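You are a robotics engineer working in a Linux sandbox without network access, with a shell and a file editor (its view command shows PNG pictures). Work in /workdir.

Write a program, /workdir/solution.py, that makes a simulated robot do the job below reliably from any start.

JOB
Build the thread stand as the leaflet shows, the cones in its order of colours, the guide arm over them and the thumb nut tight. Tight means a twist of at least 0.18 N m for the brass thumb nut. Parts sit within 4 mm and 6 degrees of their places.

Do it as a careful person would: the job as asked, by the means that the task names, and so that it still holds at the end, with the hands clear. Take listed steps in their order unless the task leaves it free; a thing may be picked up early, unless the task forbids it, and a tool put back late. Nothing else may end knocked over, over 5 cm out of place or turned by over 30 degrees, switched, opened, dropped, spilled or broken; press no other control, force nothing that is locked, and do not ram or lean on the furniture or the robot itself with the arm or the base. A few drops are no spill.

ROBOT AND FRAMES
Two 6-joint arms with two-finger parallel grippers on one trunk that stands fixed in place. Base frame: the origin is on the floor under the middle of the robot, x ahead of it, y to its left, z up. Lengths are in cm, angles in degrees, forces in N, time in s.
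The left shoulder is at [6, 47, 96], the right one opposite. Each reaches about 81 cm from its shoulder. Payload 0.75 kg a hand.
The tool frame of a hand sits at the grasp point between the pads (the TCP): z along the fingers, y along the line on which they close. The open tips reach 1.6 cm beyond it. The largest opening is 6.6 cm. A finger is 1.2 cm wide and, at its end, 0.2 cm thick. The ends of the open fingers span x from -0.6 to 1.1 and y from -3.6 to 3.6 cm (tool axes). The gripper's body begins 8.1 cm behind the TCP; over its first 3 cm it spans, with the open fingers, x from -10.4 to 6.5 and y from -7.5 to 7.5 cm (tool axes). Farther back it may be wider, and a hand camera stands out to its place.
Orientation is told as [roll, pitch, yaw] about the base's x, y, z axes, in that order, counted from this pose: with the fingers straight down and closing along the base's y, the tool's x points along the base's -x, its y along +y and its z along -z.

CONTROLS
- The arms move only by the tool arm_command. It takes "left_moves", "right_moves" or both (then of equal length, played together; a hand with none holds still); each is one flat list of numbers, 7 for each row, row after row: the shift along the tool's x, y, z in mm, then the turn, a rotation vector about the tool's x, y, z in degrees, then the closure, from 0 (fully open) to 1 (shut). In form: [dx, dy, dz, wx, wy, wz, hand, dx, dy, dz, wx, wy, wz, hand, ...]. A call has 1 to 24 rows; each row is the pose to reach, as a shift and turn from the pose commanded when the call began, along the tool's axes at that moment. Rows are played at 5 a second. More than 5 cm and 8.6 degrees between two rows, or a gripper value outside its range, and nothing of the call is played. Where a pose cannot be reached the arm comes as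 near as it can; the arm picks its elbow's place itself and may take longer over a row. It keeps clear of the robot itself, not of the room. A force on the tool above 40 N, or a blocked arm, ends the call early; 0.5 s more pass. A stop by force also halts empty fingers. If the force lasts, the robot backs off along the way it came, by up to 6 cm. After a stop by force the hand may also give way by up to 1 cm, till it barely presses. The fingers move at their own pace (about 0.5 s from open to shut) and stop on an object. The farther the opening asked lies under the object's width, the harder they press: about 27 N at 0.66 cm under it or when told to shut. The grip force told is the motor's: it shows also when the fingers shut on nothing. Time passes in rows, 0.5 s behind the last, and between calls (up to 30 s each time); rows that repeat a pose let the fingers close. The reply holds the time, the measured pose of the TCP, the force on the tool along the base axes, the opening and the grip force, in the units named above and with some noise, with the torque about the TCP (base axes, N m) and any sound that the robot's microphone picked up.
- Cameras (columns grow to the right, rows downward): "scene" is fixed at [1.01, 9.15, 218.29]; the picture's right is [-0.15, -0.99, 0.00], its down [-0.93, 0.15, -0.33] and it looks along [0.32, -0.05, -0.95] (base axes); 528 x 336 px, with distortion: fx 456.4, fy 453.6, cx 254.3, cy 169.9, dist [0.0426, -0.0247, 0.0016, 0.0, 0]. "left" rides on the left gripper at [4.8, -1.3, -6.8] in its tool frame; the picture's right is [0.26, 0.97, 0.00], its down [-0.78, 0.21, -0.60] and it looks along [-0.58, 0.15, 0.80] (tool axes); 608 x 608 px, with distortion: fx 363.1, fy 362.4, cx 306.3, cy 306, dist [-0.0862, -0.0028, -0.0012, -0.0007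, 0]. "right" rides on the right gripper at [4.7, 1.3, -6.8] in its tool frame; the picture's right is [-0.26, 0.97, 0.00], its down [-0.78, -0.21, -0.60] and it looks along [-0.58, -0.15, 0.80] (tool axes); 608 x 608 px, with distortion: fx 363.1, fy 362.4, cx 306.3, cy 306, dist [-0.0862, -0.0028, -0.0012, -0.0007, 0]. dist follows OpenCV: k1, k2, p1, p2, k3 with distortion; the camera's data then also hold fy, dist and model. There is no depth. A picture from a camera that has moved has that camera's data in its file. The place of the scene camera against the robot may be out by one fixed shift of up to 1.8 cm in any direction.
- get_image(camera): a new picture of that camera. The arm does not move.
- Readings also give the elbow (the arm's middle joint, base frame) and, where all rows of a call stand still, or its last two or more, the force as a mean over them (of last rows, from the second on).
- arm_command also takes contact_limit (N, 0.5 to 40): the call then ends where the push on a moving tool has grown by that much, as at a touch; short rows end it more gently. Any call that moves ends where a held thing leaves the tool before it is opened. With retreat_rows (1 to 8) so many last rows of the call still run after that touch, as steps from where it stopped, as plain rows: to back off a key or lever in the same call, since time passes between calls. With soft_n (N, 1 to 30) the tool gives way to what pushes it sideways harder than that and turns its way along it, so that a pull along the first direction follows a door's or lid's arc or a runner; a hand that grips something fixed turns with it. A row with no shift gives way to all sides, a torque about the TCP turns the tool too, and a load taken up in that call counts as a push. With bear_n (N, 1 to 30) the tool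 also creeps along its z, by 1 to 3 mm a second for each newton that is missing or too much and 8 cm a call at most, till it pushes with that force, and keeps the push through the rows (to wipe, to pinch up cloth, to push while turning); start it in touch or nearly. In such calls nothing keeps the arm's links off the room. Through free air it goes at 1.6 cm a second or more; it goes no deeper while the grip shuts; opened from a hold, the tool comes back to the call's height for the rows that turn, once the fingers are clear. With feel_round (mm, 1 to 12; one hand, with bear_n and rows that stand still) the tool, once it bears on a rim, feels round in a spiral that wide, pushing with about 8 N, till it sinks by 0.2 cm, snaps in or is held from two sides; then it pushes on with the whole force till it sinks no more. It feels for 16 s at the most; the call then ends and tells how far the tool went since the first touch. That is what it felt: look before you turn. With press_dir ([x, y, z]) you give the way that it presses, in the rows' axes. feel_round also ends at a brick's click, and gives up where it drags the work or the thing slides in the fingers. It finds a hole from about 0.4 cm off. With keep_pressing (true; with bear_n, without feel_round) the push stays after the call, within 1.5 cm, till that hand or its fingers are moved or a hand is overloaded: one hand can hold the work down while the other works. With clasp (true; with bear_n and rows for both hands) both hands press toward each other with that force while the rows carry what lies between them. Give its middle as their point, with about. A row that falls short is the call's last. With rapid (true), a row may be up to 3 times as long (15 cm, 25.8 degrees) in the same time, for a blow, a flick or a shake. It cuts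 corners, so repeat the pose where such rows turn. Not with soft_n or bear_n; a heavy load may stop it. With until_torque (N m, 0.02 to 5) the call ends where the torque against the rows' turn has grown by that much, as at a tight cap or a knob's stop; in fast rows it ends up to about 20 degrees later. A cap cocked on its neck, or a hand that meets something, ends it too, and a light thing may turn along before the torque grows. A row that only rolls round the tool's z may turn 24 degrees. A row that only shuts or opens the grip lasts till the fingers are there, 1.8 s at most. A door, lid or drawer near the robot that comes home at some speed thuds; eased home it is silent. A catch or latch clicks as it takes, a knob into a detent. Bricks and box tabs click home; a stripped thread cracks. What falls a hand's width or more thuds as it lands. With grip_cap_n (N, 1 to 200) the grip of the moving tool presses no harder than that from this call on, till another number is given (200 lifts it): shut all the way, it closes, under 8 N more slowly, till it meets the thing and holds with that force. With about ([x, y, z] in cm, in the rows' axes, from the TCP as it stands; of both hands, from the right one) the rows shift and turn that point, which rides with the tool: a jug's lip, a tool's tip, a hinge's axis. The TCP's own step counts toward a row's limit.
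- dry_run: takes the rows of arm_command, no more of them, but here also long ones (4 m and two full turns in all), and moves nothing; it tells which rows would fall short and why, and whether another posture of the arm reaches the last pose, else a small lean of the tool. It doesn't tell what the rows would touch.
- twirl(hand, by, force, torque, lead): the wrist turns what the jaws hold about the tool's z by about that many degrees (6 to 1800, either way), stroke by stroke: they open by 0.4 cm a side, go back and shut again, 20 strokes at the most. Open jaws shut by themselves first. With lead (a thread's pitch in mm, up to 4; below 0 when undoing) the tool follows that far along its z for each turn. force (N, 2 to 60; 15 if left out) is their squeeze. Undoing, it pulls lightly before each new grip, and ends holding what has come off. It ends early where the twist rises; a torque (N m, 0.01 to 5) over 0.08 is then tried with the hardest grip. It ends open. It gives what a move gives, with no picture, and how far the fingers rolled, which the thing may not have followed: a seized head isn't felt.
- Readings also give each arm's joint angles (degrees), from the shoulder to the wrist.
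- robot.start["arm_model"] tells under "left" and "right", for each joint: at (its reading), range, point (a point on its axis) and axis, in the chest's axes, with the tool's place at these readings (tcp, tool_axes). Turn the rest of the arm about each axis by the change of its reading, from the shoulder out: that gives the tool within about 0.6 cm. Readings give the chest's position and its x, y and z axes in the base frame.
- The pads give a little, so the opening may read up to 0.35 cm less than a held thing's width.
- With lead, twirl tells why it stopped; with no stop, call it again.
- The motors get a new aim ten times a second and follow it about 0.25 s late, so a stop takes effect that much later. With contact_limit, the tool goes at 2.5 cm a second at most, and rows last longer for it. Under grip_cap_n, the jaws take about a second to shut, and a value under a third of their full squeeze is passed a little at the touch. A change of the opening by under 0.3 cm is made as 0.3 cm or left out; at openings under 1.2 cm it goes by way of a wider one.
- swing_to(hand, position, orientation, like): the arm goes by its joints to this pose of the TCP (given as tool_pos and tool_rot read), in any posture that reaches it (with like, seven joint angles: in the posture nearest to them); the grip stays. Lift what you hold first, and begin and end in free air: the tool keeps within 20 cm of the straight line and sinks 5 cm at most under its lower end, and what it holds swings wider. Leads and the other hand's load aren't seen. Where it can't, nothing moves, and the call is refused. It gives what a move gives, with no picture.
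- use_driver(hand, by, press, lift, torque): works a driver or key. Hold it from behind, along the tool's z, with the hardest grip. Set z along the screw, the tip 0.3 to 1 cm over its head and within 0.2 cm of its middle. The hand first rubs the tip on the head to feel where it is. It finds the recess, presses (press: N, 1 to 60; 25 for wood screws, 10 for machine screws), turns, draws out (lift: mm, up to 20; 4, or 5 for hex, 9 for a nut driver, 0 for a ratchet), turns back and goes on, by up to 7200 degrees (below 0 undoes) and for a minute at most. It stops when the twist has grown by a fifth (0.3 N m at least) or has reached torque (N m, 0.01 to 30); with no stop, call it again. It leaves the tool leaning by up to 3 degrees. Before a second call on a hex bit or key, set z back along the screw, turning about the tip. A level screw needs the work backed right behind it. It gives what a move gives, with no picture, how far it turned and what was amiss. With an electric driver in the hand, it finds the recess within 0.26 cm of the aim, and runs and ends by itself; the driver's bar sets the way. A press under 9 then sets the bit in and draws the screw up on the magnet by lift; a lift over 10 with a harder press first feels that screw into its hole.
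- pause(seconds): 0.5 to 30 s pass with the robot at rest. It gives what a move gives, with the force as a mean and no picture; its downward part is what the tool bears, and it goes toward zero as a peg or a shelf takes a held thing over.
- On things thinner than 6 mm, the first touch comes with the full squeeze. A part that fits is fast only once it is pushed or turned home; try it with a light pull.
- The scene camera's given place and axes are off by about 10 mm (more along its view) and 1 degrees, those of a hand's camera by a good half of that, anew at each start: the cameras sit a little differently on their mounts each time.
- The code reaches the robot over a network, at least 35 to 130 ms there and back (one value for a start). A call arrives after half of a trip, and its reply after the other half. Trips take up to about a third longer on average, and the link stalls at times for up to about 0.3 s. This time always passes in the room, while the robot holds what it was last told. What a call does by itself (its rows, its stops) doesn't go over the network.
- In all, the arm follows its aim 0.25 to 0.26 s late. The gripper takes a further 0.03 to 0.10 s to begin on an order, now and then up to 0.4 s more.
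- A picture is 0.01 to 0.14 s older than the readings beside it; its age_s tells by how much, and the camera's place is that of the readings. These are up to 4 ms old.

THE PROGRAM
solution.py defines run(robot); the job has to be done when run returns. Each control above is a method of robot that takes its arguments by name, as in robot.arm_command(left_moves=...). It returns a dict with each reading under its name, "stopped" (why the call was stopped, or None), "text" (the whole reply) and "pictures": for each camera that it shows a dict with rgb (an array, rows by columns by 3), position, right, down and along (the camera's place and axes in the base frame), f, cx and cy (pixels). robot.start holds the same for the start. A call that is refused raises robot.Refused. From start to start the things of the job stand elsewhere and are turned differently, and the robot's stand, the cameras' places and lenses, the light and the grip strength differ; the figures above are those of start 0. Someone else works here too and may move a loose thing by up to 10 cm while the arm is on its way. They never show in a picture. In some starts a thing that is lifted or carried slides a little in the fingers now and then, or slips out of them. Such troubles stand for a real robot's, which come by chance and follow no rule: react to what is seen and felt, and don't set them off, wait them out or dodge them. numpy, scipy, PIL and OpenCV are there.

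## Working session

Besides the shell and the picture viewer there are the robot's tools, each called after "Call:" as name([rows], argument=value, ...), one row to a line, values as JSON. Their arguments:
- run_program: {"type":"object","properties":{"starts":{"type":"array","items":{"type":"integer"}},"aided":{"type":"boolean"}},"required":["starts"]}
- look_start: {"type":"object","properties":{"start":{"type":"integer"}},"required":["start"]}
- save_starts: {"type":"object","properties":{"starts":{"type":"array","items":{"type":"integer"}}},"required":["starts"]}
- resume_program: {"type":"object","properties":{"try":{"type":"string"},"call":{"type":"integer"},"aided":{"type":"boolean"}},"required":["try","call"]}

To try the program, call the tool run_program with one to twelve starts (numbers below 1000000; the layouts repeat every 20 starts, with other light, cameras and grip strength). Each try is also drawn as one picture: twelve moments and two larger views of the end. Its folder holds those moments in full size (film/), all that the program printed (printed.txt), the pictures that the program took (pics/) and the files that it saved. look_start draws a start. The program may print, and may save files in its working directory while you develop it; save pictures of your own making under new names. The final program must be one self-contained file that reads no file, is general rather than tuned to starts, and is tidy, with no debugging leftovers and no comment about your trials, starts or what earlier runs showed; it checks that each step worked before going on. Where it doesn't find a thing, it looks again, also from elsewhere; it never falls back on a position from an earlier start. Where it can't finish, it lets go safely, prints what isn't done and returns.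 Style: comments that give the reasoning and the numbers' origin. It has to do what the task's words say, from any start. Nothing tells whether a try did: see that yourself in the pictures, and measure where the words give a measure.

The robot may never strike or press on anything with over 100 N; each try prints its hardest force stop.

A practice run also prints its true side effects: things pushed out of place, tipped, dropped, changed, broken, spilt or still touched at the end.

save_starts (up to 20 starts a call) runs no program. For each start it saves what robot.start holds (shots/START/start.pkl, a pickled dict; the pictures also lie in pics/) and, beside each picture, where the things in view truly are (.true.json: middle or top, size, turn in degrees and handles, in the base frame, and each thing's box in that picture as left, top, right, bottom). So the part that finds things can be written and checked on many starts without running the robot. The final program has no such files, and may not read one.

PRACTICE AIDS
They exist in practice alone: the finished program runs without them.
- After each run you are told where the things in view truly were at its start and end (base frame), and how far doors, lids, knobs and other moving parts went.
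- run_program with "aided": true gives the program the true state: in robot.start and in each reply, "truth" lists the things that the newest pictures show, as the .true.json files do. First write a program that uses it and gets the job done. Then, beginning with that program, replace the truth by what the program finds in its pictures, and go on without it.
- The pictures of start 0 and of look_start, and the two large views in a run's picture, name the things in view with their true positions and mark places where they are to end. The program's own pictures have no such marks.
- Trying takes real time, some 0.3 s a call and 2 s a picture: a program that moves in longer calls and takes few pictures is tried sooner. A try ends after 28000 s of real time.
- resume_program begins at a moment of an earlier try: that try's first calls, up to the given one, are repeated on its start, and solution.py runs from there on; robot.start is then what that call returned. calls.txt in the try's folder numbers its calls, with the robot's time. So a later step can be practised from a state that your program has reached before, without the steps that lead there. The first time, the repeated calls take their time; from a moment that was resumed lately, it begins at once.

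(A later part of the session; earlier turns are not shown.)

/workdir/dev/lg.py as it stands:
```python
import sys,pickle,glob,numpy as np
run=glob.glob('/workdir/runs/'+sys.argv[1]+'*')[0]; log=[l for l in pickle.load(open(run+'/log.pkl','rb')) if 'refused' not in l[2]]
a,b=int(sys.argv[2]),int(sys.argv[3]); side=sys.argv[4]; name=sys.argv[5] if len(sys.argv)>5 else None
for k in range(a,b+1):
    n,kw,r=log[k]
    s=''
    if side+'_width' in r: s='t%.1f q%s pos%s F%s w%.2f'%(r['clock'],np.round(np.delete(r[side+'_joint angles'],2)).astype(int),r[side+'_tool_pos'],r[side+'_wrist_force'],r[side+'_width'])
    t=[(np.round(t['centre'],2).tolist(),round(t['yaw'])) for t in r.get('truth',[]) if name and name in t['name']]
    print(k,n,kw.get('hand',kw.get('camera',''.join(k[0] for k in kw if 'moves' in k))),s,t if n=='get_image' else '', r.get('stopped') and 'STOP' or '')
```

```bash
cd /workdir; tail -n 5 runs/017_start44/dbg.txt | cut -c1-200; tail -n 4 runs/017_start44/calls.txt | cut -c1-200; cat runs/017_start44/printed.txt | tail -5; ls runs/017_start44 | grep -v "^o"; echo; awk '/TAKE #1[01]/{p=1} p' runs/017_start51/dbg.txt | head -24 | cut -c1-170; cd dev; python lg.py 017_start51 108 119 right spindle | cut -c1-200; grep END ../runs/017*/dbg.txt
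```

```text
    o9 r 
   #23 swing r [ 33.   1.  83.   8. 106.  40.] miss [ 0.14 -0.17  0.32 -0.13 -0.4   0.04]
    o10 r 
   #25 swing r [ 21.  25.  49.   3. 110.  22.] miss [-0.02  0.03  0.01  0.04  0.15 -0.07]
    o11 r 
24 47.7 s get_image
25 50.0 s swing_to
26 50.1 s get_image
27 54.6 s arm_command
calls.txt
dbg.txt
film
film.png
pics
printed.txt
snap
solution.py

TAKE #110 spin14 [ 50.09 -24.69   0.57] right tilt 0 heading 27 grip [0.  0.  8.2] cost 0.0 cpu 97
   #111 swing r [26. 33. 76.  1. 72. -1.] miss [ 0.12  0.08 -0.18 -0.11 -0.03  0.03]
   #111 open r 2.3 t204 F[11.3, 5.8, -0.3] M[-0.14, 0.12, -0.02] w2.27 g0
    o51 r 
   #113 line r z12.4 miss [-0.16 -0.13 -0.05] [0.03 0.07 0.16] t206 F[3.3, 1.2, 3.7] M[-0.1, 0.2, 0.07] w2.27 g0
    o52 r 
   #115 line r z9.8 miss [-0.09 -0.01 -0.08] [0.03 0.16 0.28] t208 F[2.6, 2.0, 4.0] M[-0.08, 0.2, -0.02] w2.27 g0
    o53 r 
   #117 open r 0.0 t210 F[5.0, 3.4, 9.7] M[-0.11, 0.2, 0.01] w0.66 g29
STOPPED stopped in row 6 (right hand): the held thing left the tool; the commanded pose is now the measured one
TROUBLE in follow 118 Slipped the spindle slipped out of the right hand
PRINT #118 the spindle slipped out of the right hand
   #118 open l 6.6 t212 F[0.7, -1.5, 0.5] M[0.22, 0.08, 0.0] w6.61 g0
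LOSE spin14 [ 50.06 -24.74   5.1 ]
   #119 open r 1.5 t214 F[1.8, 1.3, 0.7] M[-0.02, 0.06, -0.02] w1.50 g0
PRINT #119 no spindle is to be found for the open seats
   #119 open l 6.6 t214 F[0.3, -1.8, 1.2] M[0.19, 0.03, -0.03] w6.61 g0
   #119 open r 1.5 t214 F[1.8, 1.3, 0.7] M[-0.02, 0.06, -0.02] w1.50 g0
PRINT #119 no spindle is to be found for the open seats
   #119 open l 6.6 t214 F[0.3, -1.8, 1.2] M[0.19, 0.03, -0.03] w6.61 g0
   #119 open r 1.5 t214 F[1.8, 1.3, 0.7] M[-0.02, 0.06, -0.02] w1.50 g0
PRINT #119 no spindle is to be found for the open seats
   #119 open l 6.6 t214 F[0.3, -1.8, 1.2] M[0.19, 0.03, -0.03] w6.61 g0
   #119 open r 1.5 t214 F[1.8, 1.3, 0.7] M[-0.02, 0.06, -0.02] w1.50 g0
108 get_image right  [([50.0, -25.0, 79.3], -90), ([44.5, -14.5, 79.8], -73), ([44.5, 4.5, 79.8], -13)] 
109 get_image left  [([50.0, -25.0, 79.3], -90), ([44.5, -14.5, 79.8], -73), ([44.5, 4.5, 79.8], -13)] 
110 swing_to left t202.6 q[40 34 72  1 74 -1] pos[44.66, -14.48, 89.19] F[1.5, 1.1, -4.2] w2.27  
111 swing_to right t203.7 q[26 33 76  1 72 -1] pos[50.36, -24.88, 88.63] F[11.3, 5.8, -0.3] w2.27  
112 get_image right  [([50.0, -25.0, 79.3], -90), ([44.5, -14.5, 79.8], -73), ([44.5, 4.5, 79.8], -13)] 
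113 arm_command r t205.8 q[26 34 77  1 69 -1] pos[50.5, -24.85, 86.49] F[3.3, 1.2, 3.7] w2.27  
114 get_image right  [([50.0, -25.0, 79.3], -90), ([44.5, -14.5, 79.8], -73), ([44.5, 4.5, 79.8], -13)] 
115 arm_command r t207.7 q[26 36 79  1 65 -1] pos[50.42, -24.96, 83.9] F[2.6, 2.0, 4.0] w2.27  
116 get_image right  [([50.0, -25.0, 79.3], -90), ([44.5, -14.5, 79.8], -73), ([44.5, 4.5, 79.8], -13)] 
117 arm_command r t209.9 q[26 36 79  1 65 -1] pos[50.41, -24.96, 83.77] F[5.0, 3.4, 9.7] w0.66  
118 arm_command r t212.2 q[26 33 76  1 72 -1] pos[50.37, -24.97, 88.29] F[2.5, 1.7, 0.3] w0.00  STOP
119 arm_command r t213.6 q[26 33 76  1 72 -1] pos[50.36, -24.98, 88.28] F[1.8, 1.3, 0.7] w1.50  
../runs/017_start41/dbg.txt:END calls 1195 pics 363 cpu 390
../runs/017_start42/dbg.txt:END calls 700 pics 287 cpu 312
../runs/017_start47/dbg.txt:END calls 745 pics 284 cpu 329
../runs/017_start48/dbg.txt:END calls 844 pics 330 cpu 348
../runs/017_start50/dbg.txt:END calls 861 pics 339 cpu 357
../runs/017_start51/dbg.txt:END calls 126 pics 55 cpu 106
../runs/017_start53/dbg.txt:END calls 1897 pics 835 cpu 706
```

```bash
cd /workdir; ls; wc -l src/*.py; ls dev; ls -d runs/* 2>/dev/null | tail -30
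```

```text
__pycache__
dev
layouts.txt
pics
runs
shots
solution.py
src
start0
v
   197 src/a_geometry.py
   205 src/b_shapes.py
   210 src/c_vision.py
   177 src/d_belief.py
   323 src/e_scene.py
   157 src/f_arm.py
   138 src/g_room.py
   126 src/h_plan.py
   297 src/i_job.py
   418 src/j_build.py
  2248 total
all.sh
ba.py
camfits.pkl
cams.pkl
core.py
dbg.py
devlib.py
dims.json
dr.py
e1.py
e2.py
e3.py
e4.py
ed.py
ep.py
ev.py
fv.py
lay.pkl
lay.py
lay2.py
lg.py
lib.py
load.py
m0.py
m1.py
m2.py
m3.py
m4.py
m5.py
m6.py
mk.sh
models.py
mont.py
nutlib.py
o1.txt
o2.txt
ov.py
plot.py
pv.py
rerun.py
s1.py
s2.py
s3.py
s4.py
s5.py
s6.py
s7.py
shape.py
smoke.py
t0.py
t1.py
t10.py
t2.py
t3.py
t4.py
t5.py
t6.py
t7.py
t8.py
t9.py
things9.pkl
runs/004_start0
runs/004_start7
runs/004_start9
runs/005_start9
runs/006_start23
runs/006_start26
runs/006_start32
runs/006_start33
runs/006_start35
runs/006_start37
runs/007_start9
runs/008_start9
runs/009_start9
runs/010_start9
runs/011_start9
runs/012_start9
runs/013_start9
runs/014_start9
runs/015_start9
runs/016_start41
runs/016_start44
runs/016_start48
runs/017_start41
runs/017_start42
runs/017_start44
runs/017_start47
runs/017_start48
runs/017_start50
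runs/017_start51
runs/017_start53
```

```bash
cd /workdir; cat src/a_geometry.py src/b_shapes.py
```

```text
import itertools
import math

import cv2
import numpy as np
from scipy.spatial.transform import Rotation

# ---------------------------------------------------------------------------------------------
# Geometry. Lengths are in cm. A pose is a 4 x 4 matrix; a twist is [shift, turn in radians].
# ---------------------------------------------------------------------------------------------

UP = np.array([0.0, 0.0, 1.0])
FINGERS_DOWN = np.diag([-1.0, 1.0, -1.0])
DEG = math.pi / 180


def unit(v):
    v = np.asarray(v, float)
    return v / np.linalg.norm(v, axis=-1, keepdims=True)


def rot(vector):
    return cv2.Rodrigues(np.asarray(vector, float))[0]


def rotvec(R):
    return Rotation.from_matrix(R).as_rotvec()


def rz(degrees):
    return rot(UP * degrees * DEG)


def pose(R=None, p=(0, 0, 0)):
    T = np.eye(4)
    if R is not None:
        T[:3, :3] = R
    T[:3, 3] = p
    return T


def inv(T):
    return pose(T[:3, :3].T, -T[:3, :3].T @ T[:3, 3])


def apply(T, points):
    return np.asarray(points, float) @ T[:3, :3].T + T[:3, 3]


def nudged(T, twist):
    return pose(rot(twist[3:]) @ T[:3, :3], T[:3, 3] + twist[:3])


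def twist_between(A, B):
    return np.r_[B[:3, 3] - A[:3, 3], rotvec(B[:3, :3] @ A[:3, :3].T)]


def raised(T, height):
    return pose(T[:3, :3], T[:3, 3] + UP * height)


def carried(twists, lever):
    """The same twists (one a column), told about a point `lever` farther on."""
    return np.vstack([twists[:3] + np.cross(twists[3:].T, lever).T, twists[3:]])


def both_ways(R):
    return np.kron(np.eye(2), R)


def angle(a, b):
    return math.degrees(math.acos(np.clip(unit(a) @ unit(b), -1, 1)))


def bearing(v):
    return math.degrees(math.atan2(v[1], v[0]))


def wrapped(degrees, period=360):
    return (degrees + period / 2) % period - period / 2


def spread(shift, turn):
    """Covariance of a twist from its standard deviations in cm and degrees."""
    return np.diag(np.r_[np.broadcast_to(shift, 3), np.broadcast_to(turn, 3) * DEG] ** 2)


def grip_axes(heading, tilt):
    """Tool axes with level jaws, the fingers `tilt` degrees from straight down toward `heading`.

    The hand camera is then under the fingers, where it sees a held part's foot and the seat below."""
    return rz(heading) @ rot([0, -tilt * DEG, 0]) @ FINGERS_DOWN


def to_rpy(R):
    return Rotation.from_matrix(R @ FINGERS_DOWN).as_euler("xyz", degrees=True)


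def from_rpy(rpy):
    return Rotation.from_euler("xyz", rpy, degrees=True).as_matrix() @ FINGERS_DOWN


class Kinematics:
    """An arm as robot.start describes it: yaw, shoulder, elbow and a wrist of three crossing axes."""
    JOINTS = [0, 1, 3, 4, 5, 6]  # the third of the seven readings has no range

    def __init__(self, start, side):
        model = start["arm_model"][side]
        chest = pose(np.array(start["chest axes"], float).T, start["chest position"])
        self.points = apply(chest, np.array(model["point"])[self.JOINTS])
        self.axes = unit(np.array(model["axis"])[self.JOINTS] @ chest[:3, :3].T)
        self.range = np.array(model["range"], float)[self.JOINTS]
        u, _, vt = np.linalg.svd(np.array(model["tool_axes"]).T)
        self.tool = chest @ pose(u @ vt, model["tcp"])
        self.tool, self.points, self.axes = self.chain(-np.array(model["at"], float)[self.JOINTS])
        self.shoulder = self.points[1]
        upper, fore = self.points[2] - self.points[1], self.points[4] - self.points[2]
        self.upper, self.fore = np.linalg.norm(upper), np.linalg.norm(fore)
        self.upper_lean = math.atan2(upper[0], upper[2])
        self.hand = np.linalg.norm(self.tool[:3, 3] - self.points[4])
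        self.signs = np.sign(self.axes[[0, 3, 5], 2])

    def chain(self, q):
        """The tool's pose, and a point on each joint's axis with that axis."""
        R, p, points, axes = np.eye(3), np.zeros(3), np.empty((6, 3)), np.empty((6, 3))
        for j in range(6):
            points[j], axes[j] = R @ self.points[j] + p, R @ self.axes[j]
            R = R @ rot(self.axes[j] * q[j] * DEG)
            p = points[j] - R @ self.points[j]
        return pose(R, p) @ self.tool, points, axes

    def forward(self, q):
        return self.chain(q)[0]

    def jacobian(self, q):
        """The tool's twist for one degree of each joint."""
        T, points, axes = self.chain(q)
        return np.vstack([np.cross(axes, T[:3, 3] - points).T, axes.T]) * DEG

    def inverse(self, T):
        """Joint angles with the elbow up and the forearm rolled by 90 degrees at most, or None."""
        w = T[:3, 3] - self.hand * T[:3, 2] - self.shoulder
        d = np.linalg.norm(w)
        if not 5 < d < self.upper + self.fore - 0.02:
            return None
        yaw, lean = math.atan2(w[1], w[0]), math.atan2(math.hypot(w[0], w[1]), w[2])
        shoulder = lean - math.acos((self.upper ** 2 + d * d - self.fore ** 2) / (2 * self.upper * d)) - self.upper_lean
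        fore = lean + math.acos((self.fore ** 2 + d * d - self.upper ** 2) / (2 * self.fore * d))
        M = (rot(UP * yaw) @ rot([0, fore, 0])).T @ T[:3, :3] @ self.tool[:3, :3].T
        s = math.copysign(1, M[0, 2])
        wrist = math.atan2(s * M[1, 2], s * M[0, 2]), s * math.acos(np.clip(M[2, 2], -1, 1)), math.atan2(s * M[2, 1], -s * M[2, 0])
        return np.degrees([yaw * self.signs[0], shoulder, fore - shoulder,
                           wrist[0] * self.signs[1], wrist[1], wrist[2] * self.signs[2]])

    @staticmethod
    def nearest(q, like):
        """Of the wrist's two postures for the same pose, the one nearer to `like`."""
        flipped = np.r_[q[:3], wrapped(q[3] + 180), -q[4], wrapped(q[5] + 180)]
        return min((q, flipped), key=lambda c: np.abs(c - like).sum())

    def refined(self, q, T):
        """Joint readings are rounded to 0.1 degrees (1 mm at full reach); the tool's pose is finer."""
        weights = np.r_[[1 / 0.01] * 3, [1 / (0.03 * DEG)] * 3]
        rows = np.vstack([self.jacobian(q) * weights[:, None], np.eye(6) / 0.05])
        misses = np.r_[twist_between(self.forward(q), T) * weights, np.zeros(6)]
        return q + np.linalg.lstsq(rows, misses, rcond=None)[0]

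    def levers(self, q):
        """Gravity's lever (m) about each joint, summed over the elbow, the wrist and the hand."""
        T, points, axes = self.chain(q)
        masses = np.array([points[2], points[4], points[4] + 8 * T[:3, 2]])
        arms = np.cross(masses[None] - points[:, None], -UP) @ axes[:, :, None]
        return (arms[..., 0] * (np.arange(6)[:, None] < [2, 3, 6])).sum(1) / 100


class Lens:
    def __init__(self, picture):
        self.f = np.array([picture["f"], picture.get("fy", picture["f"])], float)
        self.c = np.array([picture["cx"], picture["cy"]], float)
        self.dist = np.array(picture.get("dist", np.zeros(5)), float)

    def project(self, points):
        z = np.maximum(points[..., 2], 1e-3)
        x, y = np.clip(points[..., 0] / z, -9, 9), np.clip(points[..., 1] / z, -9, 9)
        k1, k2, p1, p2, k3 = self.dist
        r2 = np.minimum(x * x + y * y, 2.5)  # farther out the polynomial would fold points back into view
        gain = 1 + r2 * (k1 + r2 * (k2 + r2 * k3))
        u = x * gain + 2 * p1 * x * y + p2 * (r2 + 2 * x * x)
        v = y * gain + p1 * (r2 + 2 * y * y) + 2 * p2 * x * y
        return np.stack([u, v], -1) * self.f + self.c


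def camera_pose(picture):
    u, _, vt = np.linalg.svd(np.array([picture["right"], picture["down"], picture["along"]], float).T)
    return pose(u @ vt, picture["position"])


# ---------------------------------------------------------------------------------------------
# Shapes: the edges a thing shows from a viewpoint, and the volume by which it hides others
# ---------------------------------------------------------------------------------------------

CIRCLE = np.c_[np.cos(np.arange(32) * math.pi / 16), np.sin(np.arange(32) * math.pi / 16)]


def oblong(x0, x1, y0, y1):
    return np.array([[x1, y0], [x1, y1], [x0, y1], [x0, y0]], float)


SQUARE = oblong(-1, 1, -1, 1)


def ring(outline, z):
    return np.c_[outline, np.full(len(outline), float(z))]


def rounded(corners, radius, inset=0.0):
    """A convex polygon (anticlockwise) with rounded corners, drawn in by `inset`."""
    corners, out = np.asarray(corners, float), []
    for before, corner, after in zip(np.roll(corners, 1, 0), corners, np.roll(corners, -1, 0)):
        n1, n2 = (unit([d[1], -d[0]]) for d in (corner - before, after - corner))
        centre = corner - radius * (n1 + n2) / (1 + n1 @ n2)
        out += [centre + (radius - inset) * unit(n1 + s * (n2 - n1)) for s in np.linspace(0, 1, 6)]
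    return np.array(out)


class Shape:
    """Edge samples with their two faces' normals, and convex pieces for the hiding test."""

    def __init__(self, spacing=0.31, rough=0.02):
        """`spacing` is in cm between samples (3 to 14 pixels in the hand cameras); `rough` is how far an edge
        may show from where it is modelled, through rounded corners, gloss or a soft outline."""
        self.spacing, self.rough, self.pieces = spacing, rough, []
        self.points, self.steps, self.left, self.right = (np.zeros((0, 3)) for _ in range(4))
        self.crease, self.sunk = np.zeros(0, bool), np.zeros(0)

    def loft(self, rings, creases=(), upright_creases=False, skip=()):
        """Join rings that run outward along the bottom, up the outside, inward and down the bore."""
        rings = np.array(rings, float)
        turned = np.roll(rings, -1, 1)
        normals = np.cross(turned[:-1] - rings[1:], turned[1:] - rings[:-1])
        normals /= np.linalg.norm(normals, axis=2, keepdims=True) + 1e-12
        level = np.broadcast_to(UP, (1,) + rings.shape[1:])
        normals = np.concatenate([-level, normals, level])
        heights = rings[:, :, 2].mean(1)
        for k in range(len(rings)):
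            if k not in skip:
                # An edge inside a bore's mouth is in view if the spot straight above it is.
                sunk = heights[:k + 1].max() - heights[k]
                self.add_edges(rings[k], turned[k], normals[k], normals[k + 1], k in creases, sunk)
            if k and heights[k] > heights[k - 1] + 1e-3:
                self.add_edges(rings[k - 1], rings[k], np.roll(normals[k], 1, 0), normals[k], upright_creases, 0.0)
                planes, corners = np.vstack([normals[k], UP, -UP]), np.vstack(rings[k - 1:k + 1])
                self.pieces.append((planes, (corners @ planes.T).max(0), corners))
        self.centre = (self.points.min(0) + self.points.max(0)) / 2
        self.radius = np.linalg.norm(self.points - self.centre, axis=1).max()
        return self

    def lathe(self, profile, at=(0, 0), outline=CIRCLE, **marks):
        return self.loft([ring(outline * r + at, z) for r, z in profile], **marks)

    def block(self, x0, x1, y0, y1, z0, z1, **marks):
        return self.loft([ring(oblong(x0, x1, y0, y1), z) for z in (z0, z1)], **marks)

    def add_edges(self, a, b, left, right, crease, sunk):
        count = np.ceil(np.linalg.norm(b - a, axis=1) / self.spacing).astype(int)
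        i = np.repeat(np.arange(len(a)), count)
        steps = (b - a)[i] / count[i, None]
        number = np.arange(len(i)) - np.repeat(np.cumsum(count) - count, count) + 0.5
        self.points = np.vstack([self.points, a[i] + number[:, None] * steps])
        self.steps = np.vstack([self.steps, steps])
        self.left, self.right = np.vstack([self.left, left[i]]), np.vstack([self.right, right[i]])
        self.crease, self.sunk = np.r_[self.crease, np.full(len(i), crease)], np.r_[self.sunk, np.full(len(i), sunk)]

    def showing(self, eye):
        """The samples that face an eye given in the shape's frame, and which of them are outline."""
        ray = eye - self.points
        left, right = (ray * self.left).sum(1) > 0, (ray * self.right).sum(1) > 0
        index = np.flatnonzero((left != right) | (self.crease & left))
        return index, (left != right)[index]

    def hides(self, eye, points, margin):
        """Which points lie behind the shape, grown by `margin` (all in the shape's frame)."""
        hidden, rays = np.zeros(len(points), bool), points - eye
        nearest = np.clip(rays @ (self.centre - eye) / (rays * rays).sum(1), 0, 1)[:, None] * rays + eye
        near = np.flatnonzero(np.linalg.norm(nearest - self.centre, axis=1) < self.radius + 0.2 + abs(margin))
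        for planes, offsets, _ in self.pieces if len(near) else ():
            gap = offsets + margin - planes @ eye
            if margin < 0:
                gap[-2:] -= 0.9 * margin  # pieces that are stacked must not part
            rate = rays[near] @ planes.T
            t = gap / np.where(np.abs(rate) < 1e-9, 1e-9, rate)
            hidden[near] |= np.where(rate < 0, t, 0).max(1) < np.where(rate >= 0, t, 1).min(1)
        return hidden


def cylinder(radius, z0, z1, x=0.0, y=0.0):
    return pose(None, [x, y, (z0 + z1) / 2]), [0, 0, (z1 - z0) / 2, radius]


def cuboid(x0, x1, y0, y1, z0, z1, frame=np.eye(4)):
    return frame @ pose(None, [(x0 + x1) / 2, (y0 + y1) / 2, (z0 + z1) / 2]), [(x1 - x0) / 2, (y1 - y0) / 2, (z1 - z0) / 2, 0]


class Kind:
    """A sort of thing: its edges, its colour class, and the solids that the hands keep clear of.

    `symmetry` is the turn about its upright axis after which it looks the same (0: any turn)."""

    def __init__(self, name, paint, symmetry, shape, solids):
        self.name, self.paint, self.symmetry, self.shape, self.solids = name, paint, symmetry, shape, solids
        self.height = shape.points[:, 2].max()


# The kit's sizes, measured by fitting these outlines to close pictures of the parts. Each origin is in
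# the middle of the underside, except where told.
PITCH, SOCKET_X, PLATE_TOP, BOSS_TOP, SOCKET_TOP = 9.5, 6.0, 1.0, 3.2, 5.2  # the base's holes end on its plate
RACK_FLOOR, RACK_TOP, RACK_SPINDLES, RACK_MAST = 0.6, 3.6, (7.5, 3.0, -1.5), -7.0
SPINDLE_TOP, MAST_SHOULDER, TENON_TOP, STUD_TOP, HUB_TOP = 9.5, 19.0, 20.75, 21.95, 1.8
DISH_FLOOR, DISH_TOP = 0.25, 1.6
NUT_COLLAR, THREAD = 0.5, 0.1  # the collar slips over the stud before the thread (M6) takes hold
LEAFLET_FACE = pose(rot([0, 30.2 * DEG, 0]), [0, 0, 0.5])  # x into the sheet, z up along it
LEAFLET_WIDTH, LEAFLET_LENGTH = 42.0, 30.0


def base_kind():
    """Origin under the middle boss, x toward the socket."""
    corners = [(-3.88, 13.92), (-3.88, -13.92), (4.47, -13.92), (8.27, -2.86), (8.27, 2.86), (4.47, 13.92)]
    shape = Shape(0.4).loft([ring(rounded(corners, 1.9, inset), z) for inset, z in ((0, 0), (0, 0.8), (0.06, 0.94), (0.2, 1))])
    solids = [cuboid(-3.9, 5.5, -13.9, 13.9, 0, 1), cuboid(5.5, 8.3, -9, 9, 0, 1), cuboid(4.8, 7.2, -1.2, 1.2, 1, SOCKET_TOP)]
    for y in (-PITCH, 0, PITCH):
        shape.lathe([(1.4, 1), (1.2, BOSS_TOP), (0.54, BOSS_TOP), (0.43, 3.1), (0.43, 2.2)], (0, y), creases=(0, 1, 3), skip=(4,))
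        solids.append(cylinder(1.35, 1, BOSS_TOP, 0, y))
    shape.lathe([(1.2, 1), (1.2, SOCKET_TOP), (0.7, SOCKET_TOP), (0.63, 5.1), (0.63, 4.2)], (SOCKET_X, 0), SQUARE,
                creases=(0, 1, 3), upright_creases=True, skip=(4,))
    return Kind("base", "slate", 360, shape, solids)


def guide_kind():
    """Origin under the hub's hole, x pointing away from the cross bar."""
    stem, bar = (-5.3, -1.2, -0.6, 0.6, 0, 1.2), (-6.7, -5.3, -10.7, 10.7, 0, 1.2)
    shape = Shape().lathe([(1.2, 0), (1.2, HUB_TOP), (0.48, HUB_TOP), (0.43, 1.7), (0.43, 0.8)], outline=SQUARE,
                          creases=(1, 3), upright_creases=True, skip=(4,))
    shape.block(*stem, creases=(1,)).block(*bar, creases=(1,), upright_creases=True)
    for y in (-PITCH, 0, PITCH):
        shape.lathe([(0.49, 1.2), (0.49, 1.25)], (-SOCKET_X, y), CIRCLE[::2], creases=(1,), skip=(0,))
    return Kind("guide arm", "white", 360, shape, [cuboid(-1.2, 1.2, -1.2, 1.2, 0, HUB_TOP), cuboid(*stem), cuboid(*bar)])


def leaflet_kind():
    """Origin at the middle of the lower edge; the sheet leans back along x."""
    edge = oblong(-0.03, 0.03, -LEAFLET_WIDTH / 2, LEAFLET_WIDTH / 2)
    shape = Shape(0.8).loft([ring(edge, 0.5), ring(edge, 0.5) + LEAFLET_FACE[:3, 2] * LEAFLET_LENGTH])
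    return Kind("leaflet", "white", 360, shape, [cuboid(-0.2, 0.6, -21.2, 21.2, 0, LEAFLET_LENGTH, LEAFLET_FACE),
                                                 cuboid(0, 19.3, -21, 21, 0, 0.5)])


BASE, GUIDE, LEAFLET = base_kind(), guide_kind(), leaflet_kind()
RACK = Kind("rack", "vivid", 180, Shape(0.4).block(-2.2, 2.2, -10, 10, 0, RACK_TOP, creases=(0, 1), upright_creases=True),
            [cuboid(-2.2, 2.2, -10, 10, 0, RACK_TOP)])
# The rods' feet are left out: polished steel mirrors what it is near, and a hole's rim is easily taken for them.
SPINDLE = Kind("spindle", None, 0, Shape(0.2, 0.03).lathe([(0.4, 0), (0.4, 9.4), (0.3, SPINDLE_TOP)], creases=(2,), skip=(0,)),
               [cylinder(0.4, 0, SPINDLE_TOP)])
MAST = Kind("mast", None, 90,
            Shape(0.25, 0.04).lathe([(0.6, 0), (0.6, MAST_SHOULDER), (0.39, MAST_SHOULDER), (0.39, TENON_TOP)], outline=SQUARE,
                                    creases=(1, 3), upright_creases=True, skip=(0,)).lathe([(0.29, TENON_TOP), (0.29, STUD_TOP)], skip=(0,)),
            [cuboid(-0.6, 0.6, -0.6, 0.6, 0, MAST_SHOULDER), cylinder(0.45, MAST_SHOULDER, STUD_TOP)])
DISH = Kind("dish", "white", 0,
            Shape().lathe([(3, 0), (3, 0.46), (2.85, 0.46), (2.85, 0.25), (1, 0.25), (1, 1.6), (0.42, 1.6), (0.42, 0.6)],
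                          creases=(1, 5, 6), skip=(2, 3, 4, 7)),
            [cylinder(3, 0, 0.35), cylinder(1, 0, 1.6)])
SLEEVE = Kind("sleeve", "black", 0,
              Shape(0.25).lathe([(1.54, 0), (1.64, 0.15), (1.37, 2.96), (1.22, 3.18), (0.44, 3.18), (0.44, 2.2)], creases=(4,), skip=(5,)),
              [cylinder(1.6, 0, 3.2)])
CONE = Kind("cone", "vivid", 0,
            Shape(rough=0.04).lathe([(2.05, 0), (2.05, 0.67), (2.58, 0.91), (2.8, 1.46), (2.04, 8.45), (1.75, 8.97), (1.34, 9.07), (1.29, 10),
                           (0.99, 10), (0.99, 9)], creases=(1, 6, 7, 8), skip=(9,)),
            [cylinder(2.8, 0, 4), cylinder(2.5, 4, 6.5), cylinder(2.25, 6.5, 9), cylinder(1.3, 9, 10)])
NUT = Kind("thumb nut", "vivid", 0,
           Shape().lathe([(0.7, 0), (0.7, 0.45), (1.22, 0.45), (1.37, 0.58), (1.37, 1.18), (1.22, 1.42), (0.31, 1.42), (0.31, 0.4)],
                         creases=(6,), skip=(7,)),
           [cylinder(1.4, 0, 1.42)])


def finger_shape(side):
    """A finger in the tool's frame, y counted from its pad: a wedge that bulges behind its middle."""
    rings = [[(1.9, 0.6, -8.1), (1.9, 2.8, -8.1), (-1.9, 2.8, -8.1), (-1.9, 0.3, -8.1)],
             [(2.7, 0.65, -5.5), (2.5, 2.9, -5.5), (-2.7, 2.9, -5.5), (-2.7, 0.6, -5.5)],
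             [(2.1, 0.6, -4), (1.97, 2.61, -4), (-2.17, 2.61, -4), (-2.17, 0.55, -4)],
             [(0.83, 0, 1.66), (0.83, 0.17, 1.66), (-0.16, 0.17, 1.63), (-0.16, 0, 1.63)]]
    rings = (np.array(rings) * [1, side, 1])[:, ::side]
    return Shape().loft(rings[2:], skip=(0,)), Shape().loft(rings)


FINGER_TIPS, FINGERS = zip(finger_shape(1), finger_shape(-1))
# The rest of the hand as blocks in the tool's frame: rail, hand camera, the block opposite it, and wrist.
HAND_BLOCKS = [(-2.8, 2.8, -7.5, 7.5, -11, -8.1), (4, 6.6, -2.9, 2.9, -9.2, -6.4), (-10.5, -3, -2.7, 2.7, -14.6, -9.4),
               (-3.2, 3.2, -3.2, 3.2, -23, -11)]
HAND = Shape(2.0)
for hand_block in HAND_BLOCKS:
    HAND.block(*hand_block)
```

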